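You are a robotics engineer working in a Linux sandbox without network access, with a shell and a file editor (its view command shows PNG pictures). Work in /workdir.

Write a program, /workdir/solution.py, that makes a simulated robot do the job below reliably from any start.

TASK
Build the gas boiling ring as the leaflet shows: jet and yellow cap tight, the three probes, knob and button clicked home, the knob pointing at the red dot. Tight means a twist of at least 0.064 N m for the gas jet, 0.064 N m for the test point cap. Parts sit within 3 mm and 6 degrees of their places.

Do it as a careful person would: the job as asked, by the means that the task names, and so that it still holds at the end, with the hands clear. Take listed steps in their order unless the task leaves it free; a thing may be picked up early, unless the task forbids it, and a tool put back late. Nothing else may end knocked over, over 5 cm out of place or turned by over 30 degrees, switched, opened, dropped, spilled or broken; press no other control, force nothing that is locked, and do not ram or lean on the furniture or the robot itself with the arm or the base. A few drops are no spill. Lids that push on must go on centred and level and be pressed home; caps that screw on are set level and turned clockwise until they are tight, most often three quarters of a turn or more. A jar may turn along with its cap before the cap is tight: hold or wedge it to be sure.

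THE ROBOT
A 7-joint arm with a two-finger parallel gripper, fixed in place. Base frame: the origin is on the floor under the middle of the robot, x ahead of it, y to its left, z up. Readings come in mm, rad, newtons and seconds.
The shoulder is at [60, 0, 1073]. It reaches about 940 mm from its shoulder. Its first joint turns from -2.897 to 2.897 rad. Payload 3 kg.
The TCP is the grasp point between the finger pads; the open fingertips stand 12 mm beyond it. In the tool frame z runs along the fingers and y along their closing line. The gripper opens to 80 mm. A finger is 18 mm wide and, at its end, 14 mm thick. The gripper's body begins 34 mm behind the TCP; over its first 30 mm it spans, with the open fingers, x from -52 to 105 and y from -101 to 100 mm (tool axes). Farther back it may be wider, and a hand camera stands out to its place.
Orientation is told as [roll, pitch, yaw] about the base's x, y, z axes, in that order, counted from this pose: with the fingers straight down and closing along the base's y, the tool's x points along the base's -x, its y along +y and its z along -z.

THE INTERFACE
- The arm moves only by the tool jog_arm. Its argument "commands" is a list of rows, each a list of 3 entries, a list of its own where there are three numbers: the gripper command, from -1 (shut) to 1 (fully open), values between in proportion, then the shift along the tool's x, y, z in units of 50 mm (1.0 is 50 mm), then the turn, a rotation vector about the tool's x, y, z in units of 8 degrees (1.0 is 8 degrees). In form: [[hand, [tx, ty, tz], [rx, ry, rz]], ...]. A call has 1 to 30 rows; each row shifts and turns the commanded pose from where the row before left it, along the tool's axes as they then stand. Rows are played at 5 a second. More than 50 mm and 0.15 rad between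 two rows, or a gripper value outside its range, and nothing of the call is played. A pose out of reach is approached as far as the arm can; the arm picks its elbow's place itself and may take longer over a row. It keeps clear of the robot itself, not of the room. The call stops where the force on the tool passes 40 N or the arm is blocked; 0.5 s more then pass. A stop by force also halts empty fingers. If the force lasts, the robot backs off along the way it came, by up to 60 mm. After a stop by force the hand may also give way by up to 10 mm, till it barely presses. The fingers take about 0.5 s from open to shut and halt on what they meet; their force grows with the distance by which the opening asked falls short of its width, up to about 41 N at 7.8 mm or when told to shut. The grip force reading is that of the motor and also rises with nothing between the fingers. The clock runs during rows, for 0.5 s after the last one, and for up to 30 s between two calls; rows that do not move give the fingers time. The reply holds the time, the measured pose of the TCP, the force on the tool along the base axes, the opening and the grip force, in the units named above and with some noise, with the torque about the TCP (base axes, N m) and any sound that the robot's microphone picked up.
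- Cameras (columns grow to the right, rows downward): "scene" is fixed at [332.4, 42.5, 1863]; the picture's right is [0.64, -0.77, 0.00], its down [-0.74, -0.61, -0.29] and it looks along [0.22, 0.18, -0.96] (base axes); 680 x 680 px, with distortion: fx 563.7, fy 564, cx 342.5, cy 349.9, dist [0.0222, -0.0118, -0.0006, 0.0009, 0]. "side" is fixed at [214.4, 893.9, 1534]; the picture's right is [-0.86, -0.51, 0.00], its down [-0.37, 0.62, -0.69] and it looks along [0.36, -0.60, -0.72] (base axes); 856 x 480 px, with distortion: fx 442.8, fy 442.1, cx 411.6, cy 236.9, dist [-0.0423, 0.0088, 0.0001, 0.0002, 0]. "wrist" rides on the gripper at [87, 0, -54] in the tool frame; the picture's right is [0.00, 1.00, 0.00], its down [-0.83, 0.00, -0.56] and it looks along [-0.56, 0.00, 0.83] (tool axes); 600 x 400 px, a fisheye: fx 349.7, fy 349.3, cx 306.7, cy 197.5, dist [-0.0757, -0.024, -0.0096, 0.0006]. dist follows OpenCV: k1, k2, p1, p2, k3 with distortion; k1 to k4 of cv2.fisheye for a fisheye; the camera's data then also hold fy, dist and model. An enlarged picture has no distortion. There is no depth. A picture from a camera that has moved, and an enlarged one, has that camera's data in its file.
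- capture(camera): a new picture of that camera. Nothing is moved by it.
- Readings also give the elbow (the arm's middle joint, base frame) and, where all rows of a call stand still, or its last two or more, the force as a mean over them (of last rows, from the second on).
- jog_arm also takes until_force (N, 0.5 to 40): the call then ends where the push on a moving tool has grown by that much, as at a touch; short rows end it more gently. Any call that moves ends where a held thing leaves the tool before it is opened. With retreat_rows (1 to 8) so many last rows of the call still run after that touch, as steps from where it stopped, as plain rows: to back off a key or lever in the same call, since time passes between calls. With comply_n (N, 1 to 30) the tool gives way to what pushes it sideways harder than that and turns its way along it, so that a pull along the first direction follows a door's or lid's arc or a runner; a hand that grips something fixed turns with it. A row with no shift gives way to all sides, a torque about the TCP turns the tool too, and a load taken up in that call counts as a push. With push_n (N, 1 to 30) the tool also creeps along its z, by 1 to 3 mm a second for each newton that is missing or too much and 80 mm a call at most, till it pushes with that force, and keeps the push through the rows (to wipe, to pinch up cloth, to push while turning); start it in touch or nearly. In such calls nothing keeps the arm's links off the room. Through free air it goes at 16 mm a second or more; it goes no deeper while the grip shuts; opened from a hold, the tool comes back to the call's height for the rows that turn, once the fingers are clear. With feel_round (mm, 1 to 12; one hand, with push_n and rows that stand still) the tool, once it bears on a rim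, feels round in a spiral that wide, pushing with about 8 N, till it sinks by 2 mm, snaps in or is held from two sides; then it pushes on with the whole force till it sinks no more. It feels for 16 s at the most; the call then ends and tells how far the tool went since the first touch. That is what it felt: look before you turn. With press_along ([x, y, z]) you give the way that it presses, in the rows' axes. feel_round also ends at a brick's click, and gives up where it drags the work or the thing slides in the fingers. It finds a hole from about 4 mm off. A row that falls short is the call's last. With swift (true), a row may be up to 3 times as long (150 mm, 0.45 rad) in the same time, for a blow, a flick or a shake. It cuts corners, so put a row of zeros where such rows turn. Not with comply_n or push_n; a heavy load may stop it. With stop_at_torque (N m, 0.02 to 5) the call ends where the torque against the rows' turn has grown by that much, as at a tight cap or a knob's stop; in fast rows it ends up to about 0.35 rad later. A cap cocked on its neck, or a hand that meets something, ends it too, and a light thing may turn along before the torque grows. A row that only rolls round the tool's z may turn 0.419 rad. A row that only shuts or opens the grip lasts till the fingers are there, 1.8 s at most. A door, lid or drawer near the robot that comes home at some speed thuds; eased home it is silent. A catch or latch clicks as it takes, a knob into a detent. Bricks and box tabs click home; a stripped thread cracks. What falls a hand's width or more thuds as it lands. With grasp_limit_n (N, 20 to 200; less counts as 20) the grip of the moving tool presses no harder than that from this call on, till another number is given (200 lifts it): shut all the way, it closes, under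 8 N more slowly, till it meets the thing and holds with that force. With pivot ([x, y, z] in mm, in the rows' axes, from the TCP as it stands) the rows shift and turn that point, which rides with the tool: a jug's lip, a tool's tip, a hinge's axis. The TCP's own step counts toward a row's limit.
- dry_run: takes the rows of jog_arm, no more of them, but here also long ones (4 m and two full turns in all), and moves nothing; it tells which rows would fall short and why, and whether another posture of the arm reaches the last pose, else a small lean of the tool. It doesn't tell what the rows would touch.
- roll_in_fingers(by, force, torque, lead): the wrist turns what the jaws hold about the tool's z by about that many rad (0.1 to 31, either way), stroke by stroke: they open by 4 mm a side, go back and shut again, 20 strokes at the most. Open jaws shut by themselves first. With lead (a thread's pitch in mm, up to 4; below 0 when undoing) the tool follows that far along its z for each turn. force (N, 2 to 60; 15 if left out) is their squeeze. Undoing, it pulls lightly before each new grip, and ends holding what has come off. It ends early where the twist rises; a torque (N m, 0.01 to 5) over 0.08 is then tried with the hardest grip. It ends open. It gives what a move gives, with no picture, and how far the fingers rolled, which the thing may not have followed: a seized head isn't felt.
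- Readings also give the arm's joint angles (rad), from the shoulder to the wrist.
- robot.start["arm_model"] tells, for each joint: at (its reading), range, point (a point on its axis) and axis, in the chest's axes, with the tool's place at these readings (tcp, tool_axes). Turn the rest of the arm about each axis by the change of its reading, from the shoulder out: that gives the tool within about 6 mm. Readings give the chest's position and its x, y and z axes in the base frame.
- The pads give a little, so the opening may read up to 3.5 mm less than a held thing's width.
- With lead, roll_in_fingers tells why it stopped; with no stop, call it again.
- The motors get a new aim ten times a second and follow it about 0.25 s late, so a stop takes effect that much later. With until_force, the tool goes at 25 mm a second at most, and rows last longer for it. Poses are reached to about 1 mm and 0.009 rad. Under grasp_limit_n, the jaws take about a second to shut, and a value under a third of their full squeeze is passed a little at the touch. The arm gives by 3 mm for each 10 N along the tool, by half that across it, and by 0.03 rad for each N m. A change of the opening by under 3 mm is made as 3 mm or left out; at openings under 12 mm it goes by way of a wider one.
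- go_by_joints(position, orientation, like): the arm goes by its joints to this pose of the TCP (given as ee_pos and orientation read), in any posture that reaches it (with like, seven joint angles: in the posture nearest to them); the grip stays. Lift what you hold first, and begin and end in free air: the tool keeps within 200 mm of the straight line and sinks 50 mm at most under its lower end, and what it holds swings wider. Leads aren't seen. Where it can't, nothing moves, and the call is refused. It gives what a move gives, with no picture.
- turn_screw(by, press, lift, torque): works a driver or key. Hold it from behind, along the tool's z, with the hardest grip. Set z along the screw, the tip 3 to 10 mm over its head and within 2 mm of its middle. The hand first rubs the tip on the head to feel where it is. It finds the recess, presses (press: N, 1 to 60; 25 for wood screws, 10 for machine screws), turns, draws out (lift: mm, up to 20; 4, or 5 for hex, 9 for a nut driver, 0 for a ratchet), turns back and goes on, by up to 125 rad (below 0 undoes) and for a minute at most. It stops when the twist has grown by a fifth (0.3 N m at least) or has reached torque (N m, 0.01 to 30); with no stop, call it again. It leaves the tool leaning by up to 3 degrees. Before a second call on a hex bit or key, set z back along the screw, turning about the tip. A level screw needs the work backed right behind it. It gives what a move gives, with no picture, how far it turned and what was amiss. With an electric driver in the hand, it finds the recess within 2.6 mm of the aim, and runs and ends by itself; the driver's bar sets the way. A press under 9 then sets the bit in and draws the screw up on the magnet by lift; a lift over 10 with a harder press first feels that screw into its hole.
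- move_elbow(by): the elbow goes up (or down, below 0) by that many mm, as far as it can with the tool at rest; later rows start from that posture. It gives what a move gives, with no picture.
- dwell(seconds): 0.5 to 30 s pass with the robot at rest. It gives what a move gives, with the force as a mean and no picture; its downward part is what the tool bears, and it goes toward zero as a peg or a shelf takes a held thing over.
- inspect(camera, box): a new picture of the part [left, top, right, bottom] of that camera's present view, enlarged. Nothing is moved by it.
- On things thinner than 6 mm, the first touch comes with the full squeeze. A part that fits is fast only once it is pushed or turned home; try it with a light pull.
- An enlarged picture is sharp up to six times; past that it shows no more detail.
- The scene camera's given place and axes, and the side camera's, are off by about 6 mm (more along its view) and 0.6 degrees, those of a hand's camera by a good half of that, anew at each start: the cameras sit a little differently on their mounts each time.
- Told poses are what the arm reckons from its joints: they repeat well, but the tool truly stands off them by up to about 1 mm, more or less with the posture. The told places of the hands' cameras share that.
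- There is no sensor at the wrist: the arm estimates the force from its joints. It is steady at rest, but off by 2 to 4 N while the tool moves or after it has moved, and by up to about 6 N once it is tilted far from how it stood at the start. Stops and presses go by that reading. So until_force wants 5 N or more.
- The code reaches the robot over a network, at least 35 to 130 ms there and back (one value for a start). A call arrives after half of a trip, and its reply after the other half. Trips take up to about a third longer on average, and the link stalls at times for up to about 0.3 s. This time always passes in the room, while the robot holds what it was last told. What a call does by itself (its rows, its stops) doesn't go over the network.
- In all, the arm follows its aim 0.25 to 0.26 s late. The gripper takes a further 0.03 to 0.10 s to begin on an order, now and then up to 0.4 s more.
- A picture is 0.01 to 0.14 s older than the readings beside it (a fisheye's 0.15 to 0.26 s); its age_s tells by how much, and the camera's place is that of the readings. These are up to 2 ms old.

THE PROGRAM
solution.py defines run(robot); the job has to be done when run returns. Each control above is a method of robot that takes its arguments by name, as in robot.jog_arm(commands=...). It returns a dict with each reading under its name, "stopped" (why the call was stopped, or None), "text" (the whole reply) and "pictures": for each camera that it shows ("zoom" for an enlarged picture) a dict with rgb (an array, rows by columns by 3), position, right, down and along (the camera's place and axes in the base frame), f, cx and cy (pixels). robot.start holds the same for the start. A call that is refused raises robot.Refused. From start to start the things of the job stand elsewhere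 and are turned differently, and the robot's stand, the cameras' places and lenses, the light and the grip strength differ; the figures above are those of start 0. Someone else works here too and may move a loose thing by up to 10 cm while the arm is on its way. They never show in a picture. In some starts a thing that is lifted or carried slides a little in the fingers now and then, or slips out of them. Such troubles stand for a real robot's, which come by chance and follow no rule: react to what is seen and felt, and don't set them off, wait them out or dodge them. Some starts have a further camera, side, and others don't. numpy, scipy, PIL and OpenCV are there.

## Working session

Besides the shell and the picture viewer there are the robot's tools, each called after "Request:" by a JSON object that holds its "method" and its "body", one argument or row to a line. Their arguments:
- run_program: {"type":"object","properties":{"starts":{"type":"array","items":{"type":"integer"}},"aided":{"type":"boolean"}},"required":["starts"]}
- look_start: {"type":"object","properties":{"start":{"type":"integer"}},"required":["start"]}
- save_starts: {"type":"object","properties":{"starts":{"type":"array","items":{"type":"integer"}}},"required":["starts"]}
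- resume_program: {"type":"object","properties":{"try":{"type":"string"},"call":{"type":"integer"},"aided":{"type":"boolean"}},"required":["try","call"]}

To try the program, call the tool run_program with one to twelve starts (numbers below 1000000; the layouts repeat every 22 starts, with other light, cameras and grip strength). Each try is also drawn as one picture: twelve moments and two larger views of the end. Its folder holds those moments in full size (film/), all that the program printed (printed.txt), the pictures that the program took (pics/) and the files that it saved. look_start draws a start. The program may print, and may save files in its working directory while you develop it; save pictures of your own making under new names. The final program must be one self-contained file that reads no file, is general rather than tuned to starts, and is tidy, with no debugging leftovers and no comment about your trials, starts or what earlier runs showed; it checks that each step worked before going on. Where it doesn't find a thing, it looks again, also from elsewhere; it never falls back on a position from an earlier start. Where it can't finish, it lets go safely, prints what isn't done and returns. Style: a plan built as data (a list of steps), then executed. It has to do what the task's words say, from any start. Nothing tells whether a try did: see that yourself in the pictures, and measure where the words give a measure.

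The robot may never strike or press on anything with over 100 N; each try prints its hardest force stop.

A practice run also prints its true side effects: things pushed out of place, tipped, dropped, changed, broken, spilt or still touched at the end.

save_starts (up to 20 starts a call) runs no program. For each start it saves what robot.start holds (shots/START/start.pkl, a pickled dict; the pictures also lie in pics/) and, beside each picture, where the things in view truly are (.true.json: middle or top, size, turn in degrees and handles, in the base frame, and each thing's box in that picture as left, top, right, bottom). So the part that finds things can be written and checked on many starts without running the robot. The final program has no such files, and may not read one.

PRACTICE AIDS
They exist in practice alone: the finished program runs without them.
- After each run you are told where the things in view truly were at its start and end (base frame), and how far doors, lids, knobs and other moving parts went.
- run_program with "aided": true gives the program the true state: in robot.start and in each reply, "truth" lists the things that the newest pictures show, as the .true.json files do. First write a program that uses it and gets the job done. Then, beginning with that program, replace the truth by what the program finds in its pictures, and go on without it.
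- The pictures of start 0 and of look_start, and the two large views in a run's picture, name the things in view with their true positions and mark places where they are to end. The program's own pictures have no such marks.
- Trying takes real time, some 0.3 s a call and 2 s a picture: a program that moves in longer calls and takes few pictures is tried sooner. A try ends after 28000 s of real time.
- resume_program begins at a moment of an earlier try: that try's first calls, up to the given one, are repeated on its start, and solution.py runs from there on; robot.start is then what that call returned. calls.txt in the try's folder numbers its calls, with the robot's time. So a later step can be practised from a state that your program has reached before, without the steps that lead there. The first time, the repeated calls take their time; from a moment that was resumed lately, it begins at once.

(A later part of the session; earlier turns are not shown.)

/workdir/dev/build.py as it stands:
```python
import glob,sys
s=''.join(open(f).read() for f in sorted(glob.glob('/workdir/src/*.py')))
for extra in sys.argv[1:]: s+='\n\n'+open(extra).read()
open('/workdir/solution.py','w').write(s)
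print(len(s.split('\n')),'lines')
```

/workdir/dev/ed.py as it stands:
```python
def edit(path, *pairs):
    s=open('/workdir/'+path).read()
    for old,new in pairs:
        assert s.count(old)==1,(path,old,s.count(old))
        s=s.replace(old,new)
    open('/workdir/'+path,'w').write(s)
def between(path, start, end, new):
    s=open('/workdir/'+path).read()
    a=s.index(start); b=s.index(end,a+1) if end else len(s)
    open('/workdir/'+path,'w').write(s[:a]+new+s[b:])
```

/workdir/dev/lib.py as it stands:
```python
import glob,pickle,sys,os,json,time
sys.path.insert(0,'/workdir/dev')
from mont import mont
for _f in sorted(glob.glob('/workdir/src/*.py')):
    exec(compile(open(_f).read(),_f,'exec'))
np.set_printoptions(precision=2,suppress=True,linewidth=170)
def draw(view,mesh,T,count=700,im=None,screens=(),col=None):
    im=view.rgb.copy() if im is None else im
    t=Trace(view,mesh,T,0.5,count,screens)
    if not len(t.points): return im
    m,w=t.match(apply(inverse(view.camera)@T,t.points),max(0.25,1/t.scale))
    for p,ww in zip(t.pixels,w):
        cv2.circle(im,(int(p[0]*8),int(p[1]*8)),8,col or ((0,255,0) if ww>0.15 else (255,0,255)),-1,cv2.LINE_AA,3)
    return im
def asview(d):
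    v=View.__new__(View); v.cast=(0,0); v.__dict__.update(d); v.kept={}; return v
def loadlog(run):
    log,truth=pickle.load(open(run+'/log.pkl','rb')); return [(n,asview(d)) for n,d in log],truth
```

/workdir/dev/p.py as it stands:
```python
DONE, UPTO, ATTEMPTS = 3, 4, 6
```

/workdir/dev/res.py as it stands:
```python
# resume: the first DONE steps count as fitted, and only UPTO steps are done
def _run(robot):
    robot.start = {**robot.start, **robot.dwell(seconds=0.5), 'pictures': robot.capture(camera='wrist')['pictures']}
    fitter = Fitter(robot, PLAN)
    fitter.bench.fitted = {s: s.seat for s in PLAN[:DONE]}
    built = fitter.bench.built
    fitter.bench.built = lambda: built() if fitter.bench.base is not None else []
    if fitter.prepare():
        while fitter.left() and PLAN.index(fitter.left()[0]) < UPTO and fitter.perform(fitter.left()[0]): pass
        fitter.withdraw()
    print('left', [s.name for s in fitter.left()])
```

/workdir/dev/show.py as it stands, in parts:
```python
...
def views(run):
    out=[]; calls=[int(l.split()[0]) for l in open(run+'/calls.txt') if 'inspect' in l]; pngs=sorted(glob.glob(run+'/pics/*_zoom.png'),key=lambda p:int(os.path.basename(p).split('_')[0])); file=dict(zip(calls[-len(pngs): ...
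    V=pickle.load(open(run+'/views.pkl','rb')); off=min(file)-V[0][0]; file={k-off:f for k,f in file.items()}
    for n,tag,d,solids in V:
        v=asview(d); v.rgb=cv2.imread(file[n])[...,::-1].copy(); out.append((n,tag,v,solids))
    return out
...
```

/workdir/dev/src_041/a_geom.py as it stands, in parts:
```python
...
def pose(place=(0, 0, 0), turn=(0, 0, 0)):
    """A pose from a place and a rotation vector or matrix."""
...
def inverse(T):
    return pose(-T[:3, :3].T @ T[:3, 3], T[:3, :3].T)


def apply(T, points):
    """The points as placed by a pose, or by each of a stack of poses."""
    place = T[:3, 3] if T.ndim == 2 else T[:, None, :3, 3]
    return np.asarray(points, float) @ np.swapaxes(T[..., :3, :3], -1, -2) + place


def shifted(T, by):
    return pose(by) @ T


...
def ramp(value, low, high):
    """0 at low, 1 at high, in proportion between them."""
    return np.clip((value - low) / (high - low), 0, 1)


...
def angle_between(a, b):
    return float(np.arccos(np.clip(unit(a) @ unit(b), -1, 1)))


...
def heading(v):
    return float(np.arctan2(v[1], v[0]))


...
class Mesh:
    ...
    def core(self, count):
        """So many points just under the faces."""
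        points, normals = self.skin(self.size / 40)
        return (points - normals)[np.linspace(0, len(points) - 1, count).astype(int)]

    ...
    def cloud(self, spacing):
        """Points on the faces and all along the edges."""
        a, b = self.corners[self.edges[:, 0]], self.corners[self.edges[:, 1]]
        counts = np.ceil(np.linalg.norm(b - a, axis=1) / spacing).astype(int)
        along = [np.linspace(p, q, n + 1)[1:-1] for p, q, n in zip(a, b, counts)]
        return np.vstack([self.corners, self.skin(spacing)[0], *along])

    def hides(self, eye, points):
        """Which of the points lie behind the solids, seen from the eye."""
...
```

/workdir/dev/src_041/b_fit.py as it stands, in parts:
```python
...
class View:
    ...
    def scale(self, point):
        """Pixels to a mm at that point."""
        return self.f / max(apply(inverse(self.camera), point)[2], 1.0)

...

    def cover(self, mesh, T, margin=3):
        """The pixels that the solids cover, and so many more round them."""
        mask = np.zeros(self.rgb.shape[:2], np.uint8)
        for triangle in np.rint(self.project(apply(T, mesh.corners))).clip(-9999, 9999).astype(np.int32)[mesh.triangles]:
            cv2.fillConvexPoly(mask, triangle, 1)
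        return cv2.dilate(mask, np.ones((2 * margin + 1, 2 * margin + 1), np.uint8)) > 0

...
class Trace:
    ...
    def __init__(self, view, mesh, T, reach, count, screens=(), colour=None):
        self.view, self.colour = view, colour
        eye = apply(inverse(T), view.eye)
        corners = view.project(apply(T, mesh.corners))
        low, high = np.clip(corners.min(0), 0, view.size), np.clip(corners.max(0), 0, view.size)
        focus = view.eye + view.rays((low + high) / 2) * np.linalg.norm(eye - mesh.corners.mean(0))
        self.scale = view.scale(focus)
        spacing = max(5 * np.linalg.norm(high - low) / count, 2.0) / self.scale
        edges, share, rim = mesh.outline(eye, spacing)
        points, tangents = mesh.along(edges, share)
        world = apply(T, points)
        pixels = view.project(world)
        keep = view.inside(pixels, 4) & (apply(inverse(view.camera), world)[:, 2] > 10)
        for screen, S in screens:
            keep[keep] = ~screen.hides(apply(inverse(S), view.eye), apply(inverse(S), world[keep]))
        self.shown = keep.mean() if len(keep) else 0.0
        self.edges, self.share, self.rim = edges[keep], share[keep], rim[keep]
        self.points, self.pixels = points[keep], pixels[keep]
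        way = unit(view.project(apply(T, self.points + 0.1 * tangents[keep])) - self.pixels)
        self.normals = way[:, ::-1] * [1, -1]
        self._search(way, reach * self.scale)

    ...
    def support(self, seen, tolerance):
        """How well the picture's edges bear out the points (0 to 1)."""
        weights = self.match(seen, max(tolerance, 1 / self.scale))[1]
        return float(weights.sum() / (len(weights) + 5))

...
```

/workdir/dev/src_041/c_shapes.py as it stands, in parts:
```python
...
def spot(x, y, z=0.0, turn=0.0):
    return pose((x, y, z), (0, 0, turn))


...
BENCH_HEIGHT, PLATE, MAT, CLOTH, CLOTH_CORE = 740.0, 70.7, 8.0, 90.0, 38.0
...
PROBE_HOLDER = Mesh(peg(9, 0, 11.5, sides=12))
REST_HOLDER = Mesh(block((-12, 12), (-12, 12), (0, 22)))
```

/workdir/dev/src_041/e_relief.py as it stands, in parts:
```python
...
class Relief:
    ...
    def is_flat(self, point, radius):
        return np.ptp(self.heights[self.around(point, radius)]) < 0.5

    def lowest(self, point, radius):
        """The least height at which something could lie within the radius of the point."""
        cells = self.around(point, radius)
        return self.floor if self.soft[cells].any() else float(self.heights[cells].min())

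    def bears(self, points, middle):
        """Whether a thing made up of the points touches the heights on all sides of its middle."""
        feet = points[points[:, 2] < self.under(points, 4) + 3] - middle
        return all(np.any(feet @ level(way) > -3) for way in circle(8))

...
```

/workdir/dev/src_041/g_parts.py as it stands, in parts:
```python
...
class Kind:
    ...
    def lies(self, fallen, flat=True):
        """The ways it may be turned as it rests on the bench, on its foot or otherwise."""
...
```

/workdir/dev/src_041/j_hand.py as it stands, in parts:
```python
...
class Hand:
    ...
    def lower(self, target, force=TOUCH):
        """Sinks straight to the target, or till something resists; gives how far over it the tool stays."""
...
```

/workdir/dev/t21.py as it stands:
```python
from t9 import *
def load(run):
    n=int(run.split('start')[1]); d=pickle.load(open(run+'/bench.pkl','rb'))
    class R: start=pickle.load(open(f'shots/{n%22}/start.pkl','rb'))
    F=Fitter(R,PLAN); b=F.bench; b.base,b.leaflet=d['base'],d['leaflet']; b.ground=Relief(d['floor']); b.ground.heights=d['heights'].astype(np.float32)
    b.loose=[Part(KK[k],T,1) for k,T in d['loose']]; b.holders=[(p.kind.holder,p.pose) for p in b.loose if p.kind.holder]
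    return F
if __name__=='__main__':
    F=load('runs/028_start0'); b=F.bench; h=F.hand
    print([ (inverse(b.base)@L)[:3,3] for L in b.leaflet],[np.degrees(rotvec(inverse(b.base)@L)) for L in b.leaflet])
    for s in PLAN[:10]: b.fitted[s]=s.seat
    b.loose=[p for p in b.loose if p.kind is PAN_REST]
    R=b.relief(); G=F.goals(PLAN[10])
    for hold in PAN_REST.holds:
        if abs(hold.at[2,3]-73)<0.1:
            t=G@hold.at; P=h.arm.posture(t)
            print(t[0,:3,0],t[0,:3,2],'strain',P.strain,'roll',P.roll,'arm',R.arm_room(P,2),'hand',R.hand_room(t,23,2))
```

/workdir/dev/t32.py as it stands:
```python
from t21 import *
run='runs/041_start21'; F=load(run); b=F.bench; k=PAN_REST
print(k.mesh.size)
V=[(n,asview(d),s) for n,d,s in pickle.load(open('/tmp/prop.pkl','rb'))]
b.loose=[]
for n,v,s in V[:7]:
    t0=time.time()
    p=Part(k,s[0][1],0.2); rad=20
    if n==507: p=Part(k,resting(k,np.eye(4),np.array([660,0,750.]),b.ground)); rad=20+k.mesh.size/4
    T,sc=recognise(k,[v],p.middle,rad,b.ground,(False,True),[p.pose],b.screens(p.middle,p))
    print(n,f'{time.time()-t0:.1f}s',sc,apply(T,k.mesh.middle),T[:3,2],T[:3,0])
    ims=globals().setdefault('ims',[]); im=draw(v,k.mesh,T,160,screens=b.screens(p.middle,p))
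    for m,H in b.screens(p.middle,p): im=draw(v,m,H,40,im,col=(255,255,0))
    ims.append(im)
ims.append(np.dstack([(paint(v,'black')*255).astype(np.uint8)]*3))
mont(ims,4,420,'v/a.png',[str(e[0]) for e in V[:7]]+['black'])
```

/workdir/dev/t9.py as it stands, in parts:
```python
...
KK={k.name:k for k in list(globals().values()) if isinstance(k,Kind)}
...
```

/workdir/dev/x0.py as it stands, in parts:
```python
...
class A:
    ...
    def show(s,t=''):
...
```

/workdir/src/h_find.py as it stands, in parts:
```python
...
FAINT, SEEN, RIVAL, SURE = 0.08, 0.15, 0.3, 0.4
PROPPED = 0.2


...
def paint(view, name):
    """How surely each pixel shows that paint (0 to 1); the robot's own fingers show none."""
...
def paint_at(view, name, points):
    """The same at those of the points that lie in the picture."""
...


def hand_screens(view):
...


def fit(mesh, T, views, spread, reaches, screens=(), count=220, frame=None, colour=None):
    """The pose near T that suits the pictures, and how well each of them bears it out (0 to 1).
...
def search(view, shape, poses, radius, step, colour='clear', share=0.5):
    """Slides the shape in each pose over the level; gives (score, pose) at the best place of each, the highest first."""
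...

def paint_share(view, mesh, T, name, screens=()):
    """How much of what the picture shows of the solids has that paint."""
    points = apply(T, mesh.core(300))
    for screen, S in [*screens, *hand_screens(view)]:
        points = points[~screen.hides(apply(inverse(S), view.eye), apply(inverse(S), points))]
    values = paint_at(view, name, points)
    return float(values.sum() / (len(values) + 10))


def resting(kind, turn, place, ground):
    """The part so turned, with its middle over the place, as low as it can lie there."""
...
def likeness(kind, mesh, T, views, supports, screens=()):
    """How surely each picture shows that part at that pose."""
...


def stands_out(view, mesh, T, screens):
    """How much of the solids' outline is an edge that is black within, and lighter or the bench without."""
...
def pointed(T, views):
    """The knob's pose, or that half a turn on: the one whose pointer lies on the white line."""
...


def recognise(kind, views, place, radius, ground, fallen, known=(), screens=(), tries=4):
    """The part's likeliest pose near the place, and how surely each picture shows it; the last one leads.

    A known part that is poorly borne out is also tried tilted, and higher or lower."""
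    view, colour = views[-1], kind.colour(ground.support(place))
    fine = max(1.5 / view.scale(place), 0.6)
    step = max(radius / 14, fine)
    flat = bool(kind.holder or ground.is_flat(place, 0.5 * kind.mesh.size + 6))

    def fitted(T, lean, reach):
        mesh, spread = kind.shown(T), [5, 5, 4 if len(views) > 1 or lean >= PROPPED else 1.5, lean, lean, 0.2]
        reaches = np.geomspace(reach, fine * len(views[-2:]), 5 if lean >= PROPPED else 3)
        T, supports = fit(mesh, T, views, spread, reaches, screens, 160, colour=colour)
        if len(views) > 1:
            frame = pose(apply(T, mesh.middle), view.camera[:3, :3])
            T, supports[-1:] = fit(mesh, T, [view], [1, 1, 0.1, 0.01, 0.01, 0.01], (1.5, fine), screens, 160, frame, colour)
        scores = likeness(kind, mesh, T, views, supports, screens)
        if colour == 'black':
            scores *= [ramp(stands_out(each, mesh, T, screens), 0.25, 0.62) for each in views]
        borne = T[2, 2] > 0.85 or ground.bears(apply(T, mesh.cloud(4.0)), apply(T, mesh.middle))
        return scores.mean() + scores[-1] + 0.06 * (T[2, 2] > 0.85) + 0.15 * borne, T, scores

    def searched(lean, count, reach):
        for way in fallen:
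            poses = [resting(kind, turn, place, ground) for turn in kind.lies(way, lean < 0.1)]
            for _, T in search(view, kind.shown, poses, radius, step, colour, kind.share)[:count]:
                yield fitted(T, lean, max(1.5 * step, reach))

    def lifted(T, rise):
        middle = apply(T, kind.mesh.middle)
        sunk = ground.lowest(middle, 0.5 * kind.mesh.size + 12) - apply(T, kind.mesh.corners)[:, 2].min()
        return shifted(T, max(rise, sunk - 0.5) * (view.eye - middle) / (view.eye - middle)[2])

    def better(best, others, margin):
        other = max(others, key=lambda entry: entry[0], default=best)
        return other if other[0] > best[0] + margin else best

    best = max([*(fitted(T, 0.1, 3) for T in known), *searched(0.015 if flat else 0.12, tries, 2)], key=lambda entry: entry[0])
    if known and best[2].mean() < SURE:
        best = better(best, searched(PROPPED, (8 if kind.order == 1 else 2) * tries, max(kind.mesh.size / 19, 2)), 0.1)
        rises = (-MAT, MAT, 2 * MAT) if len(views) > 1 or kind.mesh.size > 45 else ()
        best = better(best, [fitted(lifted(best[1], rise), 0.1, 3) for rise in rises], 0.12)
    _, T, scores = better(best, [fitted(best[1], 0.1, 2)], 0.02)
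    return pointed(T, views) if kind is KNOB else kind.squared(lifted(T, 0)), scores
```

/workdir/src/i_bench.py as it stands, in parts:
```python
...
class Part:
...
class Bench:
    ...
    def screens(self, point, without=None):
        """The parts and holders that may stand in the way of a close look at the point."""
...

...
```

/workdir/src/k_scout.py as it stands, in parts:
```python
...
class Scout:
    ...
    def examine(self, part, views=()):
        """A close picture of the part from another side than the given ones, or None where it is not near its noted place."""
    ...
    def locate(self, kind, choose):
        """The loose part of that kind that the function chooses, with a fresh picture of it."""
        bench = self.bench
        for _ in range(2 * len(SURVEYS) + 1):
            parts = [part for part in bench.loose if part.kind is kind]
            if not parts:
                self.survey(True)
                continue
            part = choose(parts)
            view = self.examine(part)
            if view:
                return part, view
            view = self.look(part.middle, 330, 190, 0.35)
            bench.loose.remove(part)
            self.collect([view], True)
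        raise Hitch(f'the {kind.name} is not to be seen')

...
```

```bash
cd /workdir && cat > /tmp/e.py <<'EOF'
import sys; sys.path.insert(0,'dev')
from ed import *
between('src/h_find.py','def recognise(','    return pointed(T, views)','''def recognise(kind, views, place, radius, ground, fallen, known=(), screens=(), tries=4):
    """The part's likeliest pose near the place, and how surely each picture shows it; the last one leads.

    A known part that is poorly borne out is also tried propped up on something, and higher or lower."""
    view, colour, size = views[-1], kind.colour(ground.support(place)), kind.mesh.size
    fine = max(1.5 / view.scale(place), 0.6)
    step = max(radius / 14, fine)
    flat = bool(kind.holder or ground.is_flat(place, 0.5 * size + 6))

    def fitted(T, lean, reach):
        mesh, spread, stages = kind.shown(T), [5, 5, 1.5 if len(views) == 1 else 4, lean, lean, 0.2], 3
        if lean == PROPPED:
            spread, stages = [size / 6] * 3 + [lean] * 3, 5
        T, supports = fit(mesh, T, views, spread, np.geomspace(reach, fine * len(views[-2:]), stages), screens, 160, colour=colour)
        if len(views) > 1:
            frame = pose(apply(T, mesh.middle), view.camera[:3, :3])
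            T, supports[-1:] = fit(mesh, T, [view], [1, 1, 0.1, 0.01, 0.01, 0.01], (1.5, fine), screens, 160, frame, colour)
        scores = likeness(kind, mesh, T, views, supports, screens)
        if colour == 'black':
            scores *= [ramp(stands_out(each, mesh, T, screens), 0.25, 0.62) for each in views]
        borne = T[2, 2] > 0.85 or ground.bears(apply(T, mesh.cloud(4.0)), apply(T, mesh.middle))
        shown = unhidden(view, apply(T, mesh.core(60)), screens).mean()
        return (scores.mean() + scores[-1]) * shown + 0.06 * (T[2, 2] > 0.85) + 0.15 * borne, T, scores

    def searched(lean, count, reach):
        for way in fallen:
            poses = [resting(kind, turn, place, ground) for turn in kind.lies(way, lean < 0.1)]
            for _, T in search(view, kind.shown, poses, radius, step, colour, kind.share)[:count]:
                yield fitted(T, lean, max(1.5 * step, reach))

    def lifted(T, rise):
        middle = apply(T, kind.mesh.middle)
        sunk = ground.lowest(middle, 0.5 * size + 12) - apply(T, kind.mesh.corners)[:, 2].min()
        return shifted(T, max(rise, sunk - 0.5) * (view.eye - middle) / (view.eye - middle)[2])

    def better(best, others, margin):
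        other = max(others, key=lambda entry: entry[0], default=best)
        return other if other[0] > best[0] + margin else best

    best = max([*(fitted(T, 0.1, 3) for T in known), *searched(0.015 if flat else 0.12, tries, 2)], key=lambda entry: entry[0])
    if known and best[2].mean() < SURE:
        reach = np.clip(size / 12, 2, 7)
        others = sorted(searched(PROPPED, 20 if kind.order == 1 else 8, reach), key=lambda entry: -entry[0])
        best = better(best, others + [fitted(T, PROPPED, reach) for _, T, _ in others[:5]], 0.1)
        rises = (-MAT, MAT, 2 * MAT) if len(views) > 1 or size > 45 else ()
        best = better(best, [fitted(lifted(best[1], rise), 0.1, 3) for rise in rises], 0.12)
    _, T, scores = better(best, [fitted(best[1], 0.1, 2)], 0.02)
''')
edit('src/h_find.py',("PROPPED = 0.2\n","PROPPED = 0.45\n"),
('''def paint_share(view, mesh, T, name, screens=()):
    """How much of what the picture shows of the solids has that paint."""
    points = apply(T, mesh.core(300))
    for screen, S in [*screens, *hand_screens(view)]:
        points = points[~screen.hides(apply(inverse(S), view.eye), apply(inverse(S), points))]
    values = paint_at(view, name, points)
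''','''def paint_share(view, mesh, T, name, screens=()):
    """How much of what the picture shows of the solids has that paint."""
    points = apply(T, mesh.core(300))
    values = paint_at(view, name, points[view.sees(points, [*screens, *hand_screens(view)])])
'''),("unhidden(view, apply(T, mesh.core(60)), screens)","view.sees(apply(T, mesh.core(60)), screens)"))
edit('src/b_fit.py',("""    def cover(self, mesh""","""    def sees(self, points, screens):
        \"\"\"Which of the points are hidden by none of the screens, each a mesh with its pose.\"\"\"
        seen = np.ones(len(points), bool)
        for mesh, T in screens:
            seen[seen] = ~mesh.hides(apply(inverse(T), self.eye), apply(inverse(T), points[seen]))
        return seen

    def cover(self, mesh"""),
("""        for screen, S in screens:
            keep[keep] = ~screen.hides(apply(inverse(S), view.eye), apply(inverse(S), world[keep]))
        self.shown = keep.mean() if len(keep) else 0.0
""","""        keep[keep] = view.sees(world[keep], screens)
"""))
edit('src/k_scout.py',("""            view = self.examine(part)
            if view:
""","""            view = self.examine(part)
            if view and part.score < RIVAL:
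                view = self.examine(part, [view])
            if view:
"""))
EOF
python /tmp/e.py; grep -n "\.shown\b" src/*.py | grep -v "kind.shown"; sed -n '/def between/,$p' dev/ed.py; sed -n '/def recognise/,$p' src/h_find.py | tail -5; sed -i 's/^b.loose=\[\]/b.loose=[]; b.holders=[(m,spot(*T[:3,3],heading(T[:,0]))) for m,T in b.holders]/' dev/t32.py; python dev/t32.py
```

```text
def between(path, start, end, new):
    s=open('/workdir/'+path).read()
    a=s.index(start); b=s.index(end,a+1) if end else len(s)
    open('/workdir/'+path,'w').write(s[:a]+new+s[b:])
        best = better(best, others + [fitted(T, PROPPED, reach) for _, T, _ in others[:5]], 0.1)
        rises = (-MAT, MAT, 2 * MAT) if len(views) > 1 or size > 45 else ()
        best = better(best, [fitted(lifted(best[1], rise), 0.1, 3) for rise in rises], 0.12)
    _, T, scores = better(best, [fitted(best[1], 0.1, 2)], 0.02)
    return pointed(T, views) if kind is KNOB else kind.squared(lifted(T, 0)), scores
80.9
507 7.4s [0.5] [680.13 -28.   752.66] [0.64 0.71 0.3 ] [-0.75  0.49  0.44]
510 6.6s [0.35] [667.64   4.49 788.8 ] [-0.63 -0.73 -0.29] [-0.18 -0.22  0.96]
512 6.1s [0.38] [681.45 -30.36 751.81] [0.63 0.73 0.28] [-0.76  0.5   0.41]
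522 6.3s [0.48] [680.14 -28.77 752.71] [0.64 0.71 0.3 ] [-0.75  0.49  0.44]
526 5.7s [0.27] [681.11 -28.77 757.6 ] [0.66 0.74 0.12] [-0.72  0.57  0.4 ]
591 6.2s [0.24] [681.09 -27.51 756.2 ] [0.51 0.75 0.41] [-0.85  0.39  0.35]
638 6.4s [0.43] [682.02 -28.04 753.3 ] [0.63 0.73 0.25] [-0.75  0.51  0.42]
```

```bash
cd /workdir && sed -i 's/return (scores.mean() + scores\[-1\]) \* shown + 0.06/return (scores.mean() + scores[-1]) * (1 + shown) \/ 2 + 0.06/' src/h_find.py && cat > dev/t34.py <<'EOF'
# regression: single-view recognition from the logged pose, on doubtful views
from t21 import *
import show,re
for run in sys.argv[1:]:
    F=load(run); b=F.bench; b.holders=[(m,spot(*T[:3,3],heading(T[:,0]))) for m,T in b.holders]
    sc={int(m[1]):float(m[2]) for m in re.finditer(r'\[(\d+)\]   refine .*? True ([\d.]+)',open(run+'/trace.txt').read())}
    for n,tag,v,s in show.views(run):
        if tag!='refine' or not 0<sc.get(n,0)<0.45: continue
        k=KK[s[0][0]]; p=Part(k,s[0][1],0.5); t0=time.time()
        scr=[e for e in b.screens(p.middle,p) if e[0] in (REST_HOLDER,PROBE_HOLDER)]
        T,ss=recognise(k,[v],p.middle,20,b.ground,(False,True),[p.pose],scr)
        d=apply(T,k.mesh.middle)-p.middle; a=np.degrees(angle_between(T[:3,2],p.pose[:3,2]))
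        print(run[5:],n,k.name,f'{sc[n]:.2f}->{ss[0]:.2f} {time.time()-t0:.0f}s',d,f'{a:.0f}','<<<<' if np.linalg.norm(d)>4 or a>10 else '',flush=True)
EOF
(timeout 560 python dev/t34.py runs/040_start15 runs/040_start17 runs/040_start18 runs/041_start20 runs/041_start2 > /tmp/r1.txt 2>&1 &) ; timeout 560 python dev/t34.py runs/035_start12 runs/035_start13 runs/035_start14 runs/041_start16 runs/039_start10 > /tmp/r2.txt 2>&1; sleep 5; cat /tmp/r1.txt /tmp/r2.txt
```

```text
040_start15 33 gas knob 0.17->0.16 30s [-0.03 -0.36  0.28] 0 
040_start15 35 thermocouple 0.44->0.43 1s [ 0.    0.14 -0.2 ] 0 
040_start15 46 gas jet 0.16->0.50 1s [ 6.66  3.88 -4.4 ] 144 <<<<
040_start15 177 thermocouple 0.37->0.39 3s [-0.67  0.21 -0.98] 0 
040_start15 236 spill ring 0.33->0.36 3s [ 0.48  0.1  -0.36] 0 
040_start15 239 spill ring 0.32->0.34 3s [ 0.41  0.06 -0.33] 0 
040_start15 320 burner cap 0.39->0.60 2s [ 0.22 -0.55  1.21] 1 
040_start15 352 burner cap 0.33->0.32 3s [-0.09  0.04 -0.11] 0 
040_start15 357 burner cap 0.44->0.48 2s [ 0.48 -0.12 -0.94] 2 
040_start15 374 flame ring 0.40->0.41 2s [-0.01  0.27 -0.38] 0 
040_start15 397 burner body 0.44->0.49 1s [ 0.43 -0.3   0.42] 0 
040_start15 478 pan rest 0.37->0.47 2s [ 0.65 -0.57 -0.9 ] 2 
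040_start15 504 pan rest 0.38->0.48 2s [ 0.26 -0.6  -0.8 ] 2 
040_start15 531 pan rest 0.38->0.48 2s [ 0.81  0.07 -0.93] 2 
040_start15 590 knob bezel 0.42->0.47 2s [-0.12 -0.06  0.  ] 2 
035_start12 81 gas jet 0.43->0.69 1s [ 0.05  0.32 -2.17] 3 
035_start13 151 thermocouple 0.44->0.45 1s [ 0.93  0.45 -0.91] 1 
035_start13 208 spill ring 0.33->0.32 4s [-0.06  0.18 -0.22] 0 
035_start14 42 pilot burner 0.19->0.62 1s [ 1.07 -2.11  1.08] 15 <<<<
035_start14 228 spill ring 0.44->0.46 3s [-0.14 -0.22  0.19] 0 
035_start14 479 gas knob 0.43->0.45 2s [-0.08  0.05  0.24] 1 
041_start16 261 burner body 0.18->0.65 9s [ 6.07 -3.84  8.02] 4 <<<<
041_start16 483 gas knob 0.42->0.42 3s [-0.13 -0.01  0.28] 0 
039_start10 30 gas knob 0.39->0.36 19s [ 0.38 -0.17  0.42] 0 
039_start10 35 thermocouple 0.41->0.40 2s [ 0.07 -0.    0.02] 0 
039_start10 37 thermocouple 0.42->0.42 0s [-0.03  0.01 -0.03] 0 
039_start10 69 thermocouple 0.34->0.45 2s [-0.08  0.49 -0.12] 2 
039_start10 103 thermocouple 0.30->0.32 2s [ 0.03 -0.17  0.  ] 1 
039_start10 107 thermocouple 0.28->0.47 2s [-0.23 -0.04 -0.06] 1 
039_start10 122 thermocouple 0.32->0.46 2s [-0.12  0.61 -1.12] 2 
039_start10 143 thermocouple 0.22->0.42 2s [ 0.07 -1.02 -1.19] 1 
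039_start10 146 thermocouple 0.26->0.34 2s [-0.78 -0.99 -0.48] 2 
039_start10 162 thermocouple 0.29->0.41 2s [ 0.66  0.15 -0.45] 1 
039_start10 165 thermocouple 0.28->0.49 2s [-0.25  0.96 -0.08] 0 
```

```bash
cd /workdir && cat > dev/mkp.py <<'EOF'
# writes dev/p.py for a resume: run DONE UPTO ATTEMPTS
import sys,pickle,numpy as np
d=pickle.load(open(sys.argv[1]+'/bench.pkl','rb'))
H=[(k,[round(float(x),2) for x in (*T[:3,3],np.arctan2(T[1,0],T[0,0]))]) for k,T in d['loose'] if k in('pan rest','igniter','thermocouple','pilot burner')]
open('/workdir/dev/p.py','w').write(f"DONE, UPTO, ATTEMPTS = {sys.argv[2]}, {sys.argv[3]}, {sys.argv[4]}\nHOLDERS = {H}\n")
EOF
python - <<'EOF'
s=open('/workdir/dev/res.py').read()
if 'HOLDERS' not in s:
    s=s.replace("    built = fitter","    fitter.bench.holders = [(REST_HOLDER if k == 'pan rest' else PROBE_HOLDER, spot(*v)) for k, v in globals().get('HOLDERS', [])]\n    built = fitter")
open('/workdir/dev/res.py','w').write(s)
EOF
python dev/mkp.py runs/041_start21 12 13 6; python dev/build.py dev/trace.py dev/res.py dev/p.py; sed -n 496,502p runs/041_start21/calls.txt; python dev/show.py runs/040_start15 31,33,38,40,42,46 3 420; grep -n "" runs/040_start15/trace.txt | sed -n 5,42p | cut -c1-150
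```

```text
2385 lines
496 1040.1 s jog_arm
497 1041.4 s jog_arm
498 1042.8 s jog_arm
499 1044.0 s jog_arm
500 1046.8 s jog_arm
501 1046.8 s inspect
502 1054.5 s jog_arm
5:[24] find_parts 81s wanted 16 found 16
6:[24]       burner cap 0.55 at [416.7 475.8 751.1] tilt 13 err [-0.3 -0.2 -4.9] truetilt 0
7:[24]       flame ring 0.55 at [394.5 580.3 756.6] tilt 3 err [ 0.5  0.3 -0.4] truetilt 0
8:[24]       pan rest 0.50 at [651.1 -90.8 786.7] tilt 3 err [ 0.1  2.2 -0.3] truetilt 2
9:[24]       gas jet 0.49 at [ 600.1 -171.4  747.1] tilt 92 err [0.1 1.6 0.1] truetilt 90
10:[24]       pilot burner 0.48 at [555.5  86.5 771.6] tilt 2 err [-0.5  2.5 -1.4] truetilt 0
11:[24]       spark button 0.48 at [498.9 -48.9 755. ] tilt 5 err [ 0.9  1.1 -1. ] truetilt 0
12:[24]       spill ring 0.45 at [575.6 622.3 754.5] tilt 1 err [ 0.6  1.3 -2.5] truetilt 0
13:[24]       pan rest 0.45 at [651.1 -31.2 786.9] tilt 1 err [-0.9  1.8 -0.1] truetilt 2
14:[24]       pan rest 0.44 at [652.2  28.7 786.8] tilt 2 err [-0.8  1.7 -0.2] truetilt 2
15:[24]       knob bezel 0.44 at [395.6  63.3 750.9] tilt 15 err [-0.4 -2.7  0.9] truetilt 13
16:[24]       burner body 0.43 at [384.4 732.1 765.6] tilt 15 err [ 0.4 -0.9 -0.4] truetilt 14
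17:[24]       test point cap 0.38 at [ 552.6 -172.9  746.2] tilt 0
18:[24]       pan rest 0.34 at [653.4  87.9 786.8] tilt 1 err [-0.6  0.9 -0.2] truetilt 2
19:[24]       igniter 0.33 at [557.3  32.2 773.3] tilt 0 err [ 2.3  3.2 -0.7] truetilt 0
20:[24]       gas knob 0.28 at [396.6 -13.8 757.8] tilt 18 err [ 0.6  0.2 -2.2] truetilt 21
21:[24]       thermocouple 0.22 at [552.1 -27.8 774.7] tilt 0 err [-1.9 -1.8 -1.3] truetilt 0
22:[26]   refine test point cap True 0.55 at [ 552.2 -173.8  746.4] tilt 1
23:[29]   refine pan rest True 0.57 at [656.   89.9 784.9] tilt 3 err [ 2.   2.9 -2.1] truetilt 2
24:[31]   refine igniter True 0.51 at [556.1  29.7 773.5] tilt 1 err [ 1.1  0.7 -0.5] truetilt 0
25:[33]   refine gas knob True 0.17 at [396.8 -13.3 759.2] tilt 20 err [ 0.8  0.7 -0.8] truetilt 21
26:[35]   refine thermocouple True 0.44 at [553.8 -25.1 774.5] tilt 0 err [-0.2  0.9 -1.5] truetilt 0
27:[37]   refine gas jet True 0.54 at [ 600.1 -172.4  746.8] tilt 90 err [ 0.1  0.6 -0.2] truetilt 90
28:[37]   plan none
29:[37]   HALT [546.2 369.8 818. ] [0. 1. 0.]
30:[37]   plan cost 9.2 at [-6.9  0.  12. ] hold lean 90 tool x [-0.3 -0.9 -0. ] z [-0. -0. -1.]
31:[38]    MOVED gas jet [27. 14.  0.] tilt 90 90
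32:[40]   refine gas jet False 0.54 at [ 600.1 -172.4  746.8] tilt 90 err [-26.9 -13.4  -0.2] truetilt 90
33:[42]   refine gas jet False 0.54 at [ 600.1 -172.4  746.8] tilt 90 err [-26.9 -13.4  -0.2] truetilt 90
34:[42] HITCH the gas jet is no longer where it was seen
35:[44]   RECOVERED False
36:[44]   REVIEWED ['gas jet', 'test point cap', 'igniter']
37:[46]   refine gas jet True 0.16 at [ 620.9 -162.5  751.6] tilt 62 err [-6.1 -3.5  4.6] truetilt 90
38:[46]   plan cost 4.9 at [ 0.  0. 20.] hold lean 45 tool x [-0.7 -0.7 -0.3] z [ 0.2  0.2 -1. ]
39:[49]   refine gas jet True 0.63 at [ 627.7 -158.8  746.7] tilt 90 err [ 0.7  0.2 -0.3] truetilt 90
40:[49]   plan none
41:[49]   HALT [546.2 369.8 818. ] [0. 1. 0.]
42:[49]   plan cost 9.6 at [-7.9  0.   6. ] hold lean 105 tool x [-0.3 -0.9 -0.3] z [ 0.1  0.2 -1. ]
```

Request:
{"method": "resume_program", "body": {
  "try": "runs/041_start21",
  "call": 499,
  "aided": true
}}

```text
start 21: the program ran to its end; ended at 2106 s after 297 calls; force stops 0; side effects: none; picture: runs/042_start21/film.png
truly, at the start (base frame, mm): gas boiling ring middle [566.0, 250.0, 788.0], turned -94.0 degrees; spill ring middle [587.0, 557.0, 757.0], turned -93.0 degrees; burner body middle [363.0, 598.0, 766.0], turned 115.0 degrees; flame ring middle [436.0, 566.0, 757.0], turned -93.0 degrees; burner cap middle [390.0, 476.0, 756.0], turned -5.0 degrees; pan rest middle [654.0, 33.0, 787.0], turned -4.0 degrees; pan rest middle [649.0, -27.0, 787.0], turned -4.0 degrees; pan rest middle [645.0, -86.0, 787.0], turned -4.0 degrees; pan rest middle [641.0, -146.0, 787.0], turned -4.0 degrees; knob bezel middle [378.0, -236.0, 744.0], turned 78.0 degrees; gas jet middle [478.0, -216.0, 747.0], turned 150.0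 degrees; igniter middle [551.0, -19.0, 774.0], turned -94.0 degrees; thermocouple middle [547.0, -74.0, 776.0], turned -94.0 degrees; pilot burner middle [555.0, 35.0, 773.0], turned -94.0 degrees; gas knob middle [407.0, -72.0, 762.0], turned -169.0 degrees; spark button middle [491.0, -95.0, 756.0], turned -94.0 degrees
truly, at the end (base frame, mm): gas boiling ring middle [567.0, 250.0, 788.0], turned -94.0 degrees; spill ring middle [583.0, 249.0, 819.0], turned -52.0 degrees; burner body middle [582.0, 249.0, 832.0], turned -5.0 degrees; flame ring middle [583.0, 248.0, 856.0], turned -159.0 degrees; burner cap middle [583.0, 248.0, 868.0], turned -84.0 degrees; pan rest middle [523.0, 198.0, 849.0], turned -139.0 degrees; pan rest middle [641.0, 299.0, 849.0], turned 41.0 degrees; pan rest middle [531.0, 307.0, 849.0], turned 131.0 degrees; pan rest middle [654.0, 156.0, 831.0], turned -7.0 degrees; knob bezel middle [378.0, -236.0, 744.0], turned 78.0 degrees; gas jet middle [582.0, 248.0, 832.0], turned 157.0 degrees; igniter middle [585.0, 292.0, 837.0], turned 172.0 degrees; thermocouple middle [538.0, 252.0, 838.0], turned -157.0 degrees; pilot burner middle [578.0, 205.0, 835.0], turned 16.0 degrees; gas knob middle [385.0, -78.0, 762.0], turned -176.0 degrees; spark button middle [472.0, -106.0, 756.0], turned -96.0 degrees
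pan rest 4: the pan rest is not to be seen
pan rest 4: the arm was stopped: stopped in row 12: the held thing left the tool; the commanded pose is now the measured one
pan rest 4: the arm was stopped: stopped in row 6: the held thing left the tool; the commanded pose is now the measured one
pan rest 1: the hand has no room to take the pan rest
pan rest 1: the hand has no room to take the pan rest
pan rest 1: the hand has no room to take the pan rest
pan rest 1: the hand has no room to take the pan rest
pan rest 1: the hand has no room to take the pan rest
pan rest 1: the hand has no room to take the pan rest
left ['pan rest 1', 'knob bezel', 'gas knob', 'spark button']
```

```bash
cd /workdir; cut -c1-170 runs/042_start21/trace.txt | grep -v "lower\|   base\|move_elbow" | head -150
```

```text
[3] find_base [572.5   6.5 813.2] 0.08
[5] find_base [588.7 249.4 807.5] 0.33
[7] find_base [588.6 248.8 807.5] 0.33
[14] calibrate [580.8 248.6 810.6] [-0.2 -4.2 -2. ] [1.8 9.2 9.6] 0.22
[26] find_parts 28s wanted 4 found 4
[26]       spark button 0.50 at [488.9 -94.5 756.3] tilt 6 err [-1.1  1.5  0.3] truetilt 0
[26]       knob bezel 0.48 at [ 377.2 -234.   744.5] tilt 0 err [-0.8  2.   0.5] truetilt 0
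[26]       gas knob 0.44 at [406.  -69.2 761.8] tilt 2 err [-1.   3.8 -0.2] truetilt 0
[26]       pan rest 0.23 at [638.2 842.2 780. ] tilt 1 err [ -2.8 543.2 -69. ] truetilt 2
[38] find_parts 39s wanted 1 found 1
[38]       pan rest 0.13 at [615.4 834.5 780.2] tilt 0 err [ 84.4 527.5 -68.8] truetilt 2
[40]   refine pan rest False 0.13 at [615.4 834.5 780.2] tilt 0 err [ 84.4 527.5 -68.8] truetilt 2
[51] find_parts 46s wanted 1 found 1
[51]       pan rest 0.16 at [370.9 -21.4 780. ] tilt 0 err [-311.1    9.6   26. ] truetilt 74
[53]   refine pan rest False 0.16 at [370.9 -21.4 780. ] tilt 0 err [-311.1    9.6   26. ] truetilt 74
[65] find_parts 38s wanted 1 found 1
[65]       pan rest 0.08 at [627.2 837.  781.3] tilt 2 err [-13.8 538.  -67.7] truetilt 2
[69]   refine pan rest False 0.08 at [627.2 837.  781.3] tilt 2 err [-13.8 538.  -67.7] truetilt 2
[80] find_parts 38s wanted 1 found 1
[80]       pan rest 0.16 at [723.7  81.9 780. ] tilt 2 err [ 41.7 112.9  26. ] truetilt 74
[83]   refine pan rest False 0.16 at [723.7  81.9 780. ] tilt 2 err [ 41.7 112.9  26. ] truetilt 74
[96] find_parts 42s wanted 1 found 1
[96]       pan rest 0.09 at [359.7 -17.5 780.3] tilt 0 err [-322.3   13.5   26.3] truetilt 74
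[99]   refine pan rest False 0.09 at [359.7 -17.5 780.3] tilt 0 err [-322.3   13.5   26.3] truetilt 74
[111] find_parts 44s wanted 1 found 1
[111]       pan rest 0.16 at [639.4 842.9 780.1] tilt 0 err [ -1.6 543.9 -68.9] truetilt 2
[123] find_parts 37s wanted 1 found 1
[123]       pan rest 0.09 at [614.6 834.3 780.4] tilt 0 err [ 83.6 527.3 -68.6] truetilt 2
[126]   refine pan rest False 0.09 at [614.6 834.3 780.4] tilt 0 err [ 83.6 527.3 -68.6] truetilt 2
[138] find_parts 35s wanted 1 found 1
[138]       pan rest 0.17 at [364.7 -19.2 780.2] tilt 0 err [-317.3   11.8   26.2] truetilt 74
[140]   refine pan rest False 0.17 at [364.7 -19.2 780.2] tilt 0 err [-317.3   11.8   26.2] truetilt 74
[140] HITCH the pan rest is not to be seen
[142]   RECOVERED False
[144]   seat pan rest 3 [-0.5  0.9 -4.6] [0.2 0.4 1. ] 0.45
[146]   seat pan rest 3 [ 0.7  0.3 -1.5] [ 0.5 -2.3 -0. ] 0.40
[146]   seat pan rest 2 [-0.3  1.1 -3.2] [0.9 0.2 0. ] 0.43
[146]   seat pan rest 1 [-0.5 -1.9 -2.6] [-1.6  0.2 -0.4] 0.42
[146]   seat burner cap [-0.2  0.  -3.8] [-2.   0.5  3.4] 0.52
[146]   seat spill ring [-0.2  0.9 -2.4] [-0.8 -0.8 -1.1] 0.46
[146]   REVIEWED ['pan rest 4', 'knob bezel', 'gas knob']
[158] find_parts 37s wanted 1 found 1
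[158]       pan rest 0.09 at [628.9 845.1 780.3] tilt 0 err [-12.1 546.1 -68.7] truetilt 2
[170] find_parts 38s wanted 1 found 1
[170]       pan rest 0.16 at [615.2 835.  780.3] tilt 0 err [ 84.2 528.  -68.7] truetilt 2
[172]   refine pan rest False 0.16 at [615.2 835.  780.3] tilt 0 err [ 84.2 528.  -68.7] truetilt 2
[184] find_parts 37s wanted 1 found 1
[184]       pan rest 0.19 at [677.9 -31.1 755.1] tilt 89 err [-4.1 -0.1  1.1] truetilt 74
[187]   refine pan rest True 0.49 at [680.5 -29.5 752.9] tilt 73 err [-1.5  1.5 -1.1] truetilt 74
[189]   refine pan rest True 0.54 at [680.5 -28.1 753.2] tilt 73 err [-1.5  2.9 -0.8] truetilt 74
[189]   plan none
[189]   HALT [375.5 489.9 764.8] [0.6 0.7 0.3]
[189]   plan cost 16.1 at [ 5.6  6.3 24.4] hold lean 84 tool x [-1.  -0.1 -0.3] z [ 0.3  0.  -1. ]
[192]   refine pan rest True 0.41 at [680.4 -29.5 753.6] tilt 74 err [-1.6  1.5 -0.4] truetilt 74
[192]   plan cost 16.1 at [ 5.5  6.4 24.3] hold lean 85 tool x [-1.  -0.1 -0.3] z [ 0.3  0.  -1. ]
[198]    MOVED pan rest [ -9. -24.   2.] tilt 74 94
[198]    MOVED gas knob [-22.  -5.   0.] tilt 0 0
[198]    MOVED spark button [-18. -10.   0.] tilt 0 0
[198]   grasp 13.6/14 skew -0.8 [24.5 -2.6  8.1]
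[200]     jog_arm {} [628.9, 181.8, 928.7] F [-1.8, -2.1, 1.7] w 0.0 ['stopped in row 12: the held thing left the tool']
[200] HITCH the arm was stopped: stopped in row 12: the held thing left the tool; the commanded pose is now the measured one
[202]   RECOVERED False
[204]   seat pan rest 3 [-0.3 -1.3 -2.3] [-0.3  0.2 -0.8] 0.40
[204]   seat pan rest 2 [-0.3  0.6 -3.8] [0.3 0.7 0.8] 0.46
[204]   seat pan rest 1 [ 1.3  2.3 -0.1] [ 2.9 -2.2 -0.3] 0.49
[206]   seat pan rest 1 [ 1.4  1.8 -0.4] [ 2.5 -2.4 -0.4] 0.42
[206]   seat burner cap [-0.7  1.5 -2.3] [-0.4  1.   0.9] 0.42
[206]   seat spill ring [-1.2  1.6 -1.9] [-0.1  0.4 -1.9] 0.46
[206]   REVIEWED ['pan rest 4', 'knob bezel', 'gas knob']
[208]   refine pan rest True 0.64 at [634.1 226.5 834.5] tilt 69 err [  3.1  37.5 -14.5] truetilt 3
[208]   plan none
[208]   NEIGHBOUR of pan rest is pan rest [631.1 188.8 850.8]
[210]   refine pan rest True 0.52 at [629.6 189.1 849.7] tilt 2 err [-1.4  0.1  0.7] truetilt 3
[210]   STAND [383.9 126.6 -62.1] [ 0. -1.]
[210]   plan cost 0.4 at [ 0.  0. 73.] hold lean 0 tool x [ 0.7 -0.8  0. ] z [ 0. -0. -1.]
[213]   refine pan rest True 0.38 at [631.1 189.1 849.5] tilt 2 err [0.1 0.1 0.5] truetilt 3
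[213]   plan cost 0.4 at [ 0. -0. 73.] hold lean 0 tool x [ 0.6 -0.8  0. ] z [ 0. -0. -1.]
[219]   grasp 14.0/14 skew 0.0 [-0.8 -0.6 73.3]
[220]     jog_arm {} [651.2, 164.1, 941.5] F [-1.4, -0.6, -0.8] w 0.0 ['stopped in row 6: the held thing left the tool']
[220] HITCH the arm was stopped: stopped in row 6: the held thing left the tool; the commanded pose is now the measured one
[222]   RECOVERED False
[224]   seat pan rest 3 [1.2 1.2 2. ] [ 1.6 -1.8  0.4] 0.37
[224]   seat pan rest 2 [ 1.   1.7 -2.6] [ 1.3 -1.8 -0.2] 0.51
[224]   seat burner cap [-0.8  0.6 -3.3] [-1.5  0.5  0.8] 0.43
[224]   seat spill ring [-1.   0.7 -2.5] [-0.9 -0.2 -1.8] 0.43
[224]   REVIEWED ['pan rest 1', 'pan rest 4', 'knob bezel']
[226]   refine pan rest True 0.54 at [632.7 191.  858.4] tilt 5 err [ 2.7 -0.  -1.6] truetilt 5
[226]   plan cost 0.4 at [ 0.  0. 73.] hold lean 0 tool x [ 0.7 -0.8  0.1] z [ 0.1 -0.1 -1. ]
[229]   refine pan rest True 0.20 at [630.8 191.6 859.5] tilt 6 err [ 0.8  0.6 -0.5] truetilt 5
[229]   plan cost 0.4 at [ 0. -0. 73.] hold lean 0 tool x [ 0.6 -0.8  0.1] z [ 0.1 -0.1 -1. ]
[235]   grasp 14.0/14 skew 0.0 [-0.1 -1.2 73.1]
[238]   gauge [0.2 1.8 0.7] [-0.6  0.  -0.1] 0.45 0.45 n10 at [519.6 198.1 901. ] tilt 1 err [-0.4 -0.9 -1. ] truetilt 1
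[243]   gauge [-0.3 -0.1  0.1] [0.1 0.  0. ] 0.42 0.45 n10 at [521.6 197.7 881.8] tilt 0 err [-0.4 -0.3 -1.2] truetilt 1
[247]   offered [-0.1  0.4 -1.5]
[248]    MOVED pan rest [ 1.  1. -1.] tilt 1 2
[250]   seat pan rest 4 [ 0.9 -0.1  0.3] [-0.4 -1.6 -0.1] 0.34
[250] STEP pan rest 4 True clock 1974 real 2105
[252]   refine pan rest False 0.64 at [634.1 226.5 834.5] tilt 69 err [-27.9  63.5 -13.5] truetilt 90
[254] find_parts 10s wanted 1 found 1
[254]       pan rest 0.42 at [655.1 152.5 817.6] tilt 87 err [  1.1  -3.5 -13.4] truetilt 90
[256]   refine pan rest True 0.41 at [655.7 158.6 827.9] tilt 90 err [ 1.7  2.6 -3.1] truetilt 90
[256]   plan none
[256] HITCH the hand has no room to take the pan rest
[258]   RECOVERED False
[260]   seat pan rest 4 [-2.9 -2.4  3.6] [-2.7  0.4 -0.1] 0.46
[262]   seat pan rest 4 [ 1.4 -0.4  0.1] [-0.8 -2.5 -0.1] 0.43
[262]   seat pan rest 3 [ 0.4 -2.   0.1] [-1.5 -0.9 -0.5] 0.37
[262]   seat pan rest 2 [0.6 0.8 0.4] [ 1.1 -0.8  0.4] 0.43
[262]   seat burner cap [-0.4  1.1 -0.1] [1.2 2.  0.2] 0.35
[262]   seat spill ring [-1.2  1.3 -1.3] [0.6 0.8 0.3] 0.42
[262]   REVIEWED ['pan rest 1', 'knob bezel', 'gas knob']
[264]   refine pan rest True 0.54 at [652.5 156.8 829.8] tilt 90 err [-1.5  0.8 -1.2] truetilt 90
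[264]   plan none
[264] HITCH the hand has no room to take the pan rest
[266]   RECOVERED False
[268]   seat pan rest 4 [-0.3 -0.2 -4.5] [ 0.4  0.1 -0.9] 0.45
[270]   seat pan rest 4 [ 0.9 -0.6 -0.7] [-0.7 -2.4 -0.1] 0.42
[270]   seat pan rest 3 [-0.7  1.1 -3.5] [0.9 0.7 0.8] 0.38
[270]   seat pan rest 2 [ 0.8  1.8 -1.7] [ 1.5 -1.7 -0.1] 0.48
[270]   seat burner cap [-0.7  0.5 -3.3] [-2.   0.9  2.9] 0.49
[270]   seat spill ring [-0.9  0.7 -2.4] [-0.7 -0.2 -1.7] 0.43
[270]   REVIEWED ['pan rest 1', 'knob bezel', 'gas knob']
[272]   refine pan rest True 0.54 at [652.8 156.6 829.7] tilt 90 err [-1.2  0.6 -1.3] truetilt 90
[272]   plan none
[272] HITCH the hand has no room to take the pan rest
[274]   RECOVERED False
[276]   seat pan rest 4 [ 0.2 -0.3 -3.6] [ 0.1 -0.6 -0.5] 0.44
[276]   seat pan rest 3 [0.5 1.5 0.3] [ 1.4 -0.9  0.6] 0.36
[276]   seat pan rest 2 [ 0.9  1.8 -1.5] [ 1.4 -1.8 -0.1] 0.49
[276]   seat burner cap [-0.6  0.5 -3. ] [-2.2  0.7 -0.6] 0.49
[276]   seat spill ring [-0.9  0.7 -2.1] [-0.7 -0.3 -1.9] 0.43
[276]   REVIEWED ['pan rest 1', 'knob bezel', 'gas knob']
[278]   refine pan rest True 0.50 at [652.8 157.  829.2] tilt 88 err [-1.2  1.  -1.8] truetilt 90
[278]   plan none
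[278] HITCH the hand has no room to take the pan rest
[280]   RECOVERED False
[282]   seat pan rest 4 [ 0.  -0.2 -4. ] [ 0.2 -0.4 -0.6] 0.45
[282]   seat pan rest 3 [-0.1  1.3 -1.9] [ 1.2 -0.1  0.8] 0.36
[282]   seat pan rest 2 [ 0.8  1.7 -1.6] [ 1.4 -1.7 -0.1] 0.48
[282]   seat burner cap [-0.7  0.6 -2.9] [-2.4  0.6 -1.6] 0.50
[282]   seat spill ring [-1.   0.7 -2.4] [-0.7 -0.3 -2.4] 0.43
[282]   REVIEWED ['pan rest 1', 'knob bezel', 'gas knob']
[284]   refine pan rest True 0.50 at [652.5 157.6 828.8] tilt 88 err [-1.5  1.6 -2.2] truetilt 90
[284]   plan none
[284] HITCH the hand has no room to take the pan rest
[286]   RECOVERED False
[288]   seat pan rest 4 [-0.2 -0.3 -4.3] [ 0.4 -0.2 -0.8] 0.44
[290]   seat pan rest 4 [ 0.8 -0.4 -1. ] [-0.5 -2.5  0. ] 0.43
[290]   seat pan rest 3 [-0.3  1.3 -2.1] [1.2 0.1 0.8] 0.35
[290]   seat pan rest 2 [ 0.7  2.  -1.3] [ 1.6 -1.6 -0. ] 0.48
```

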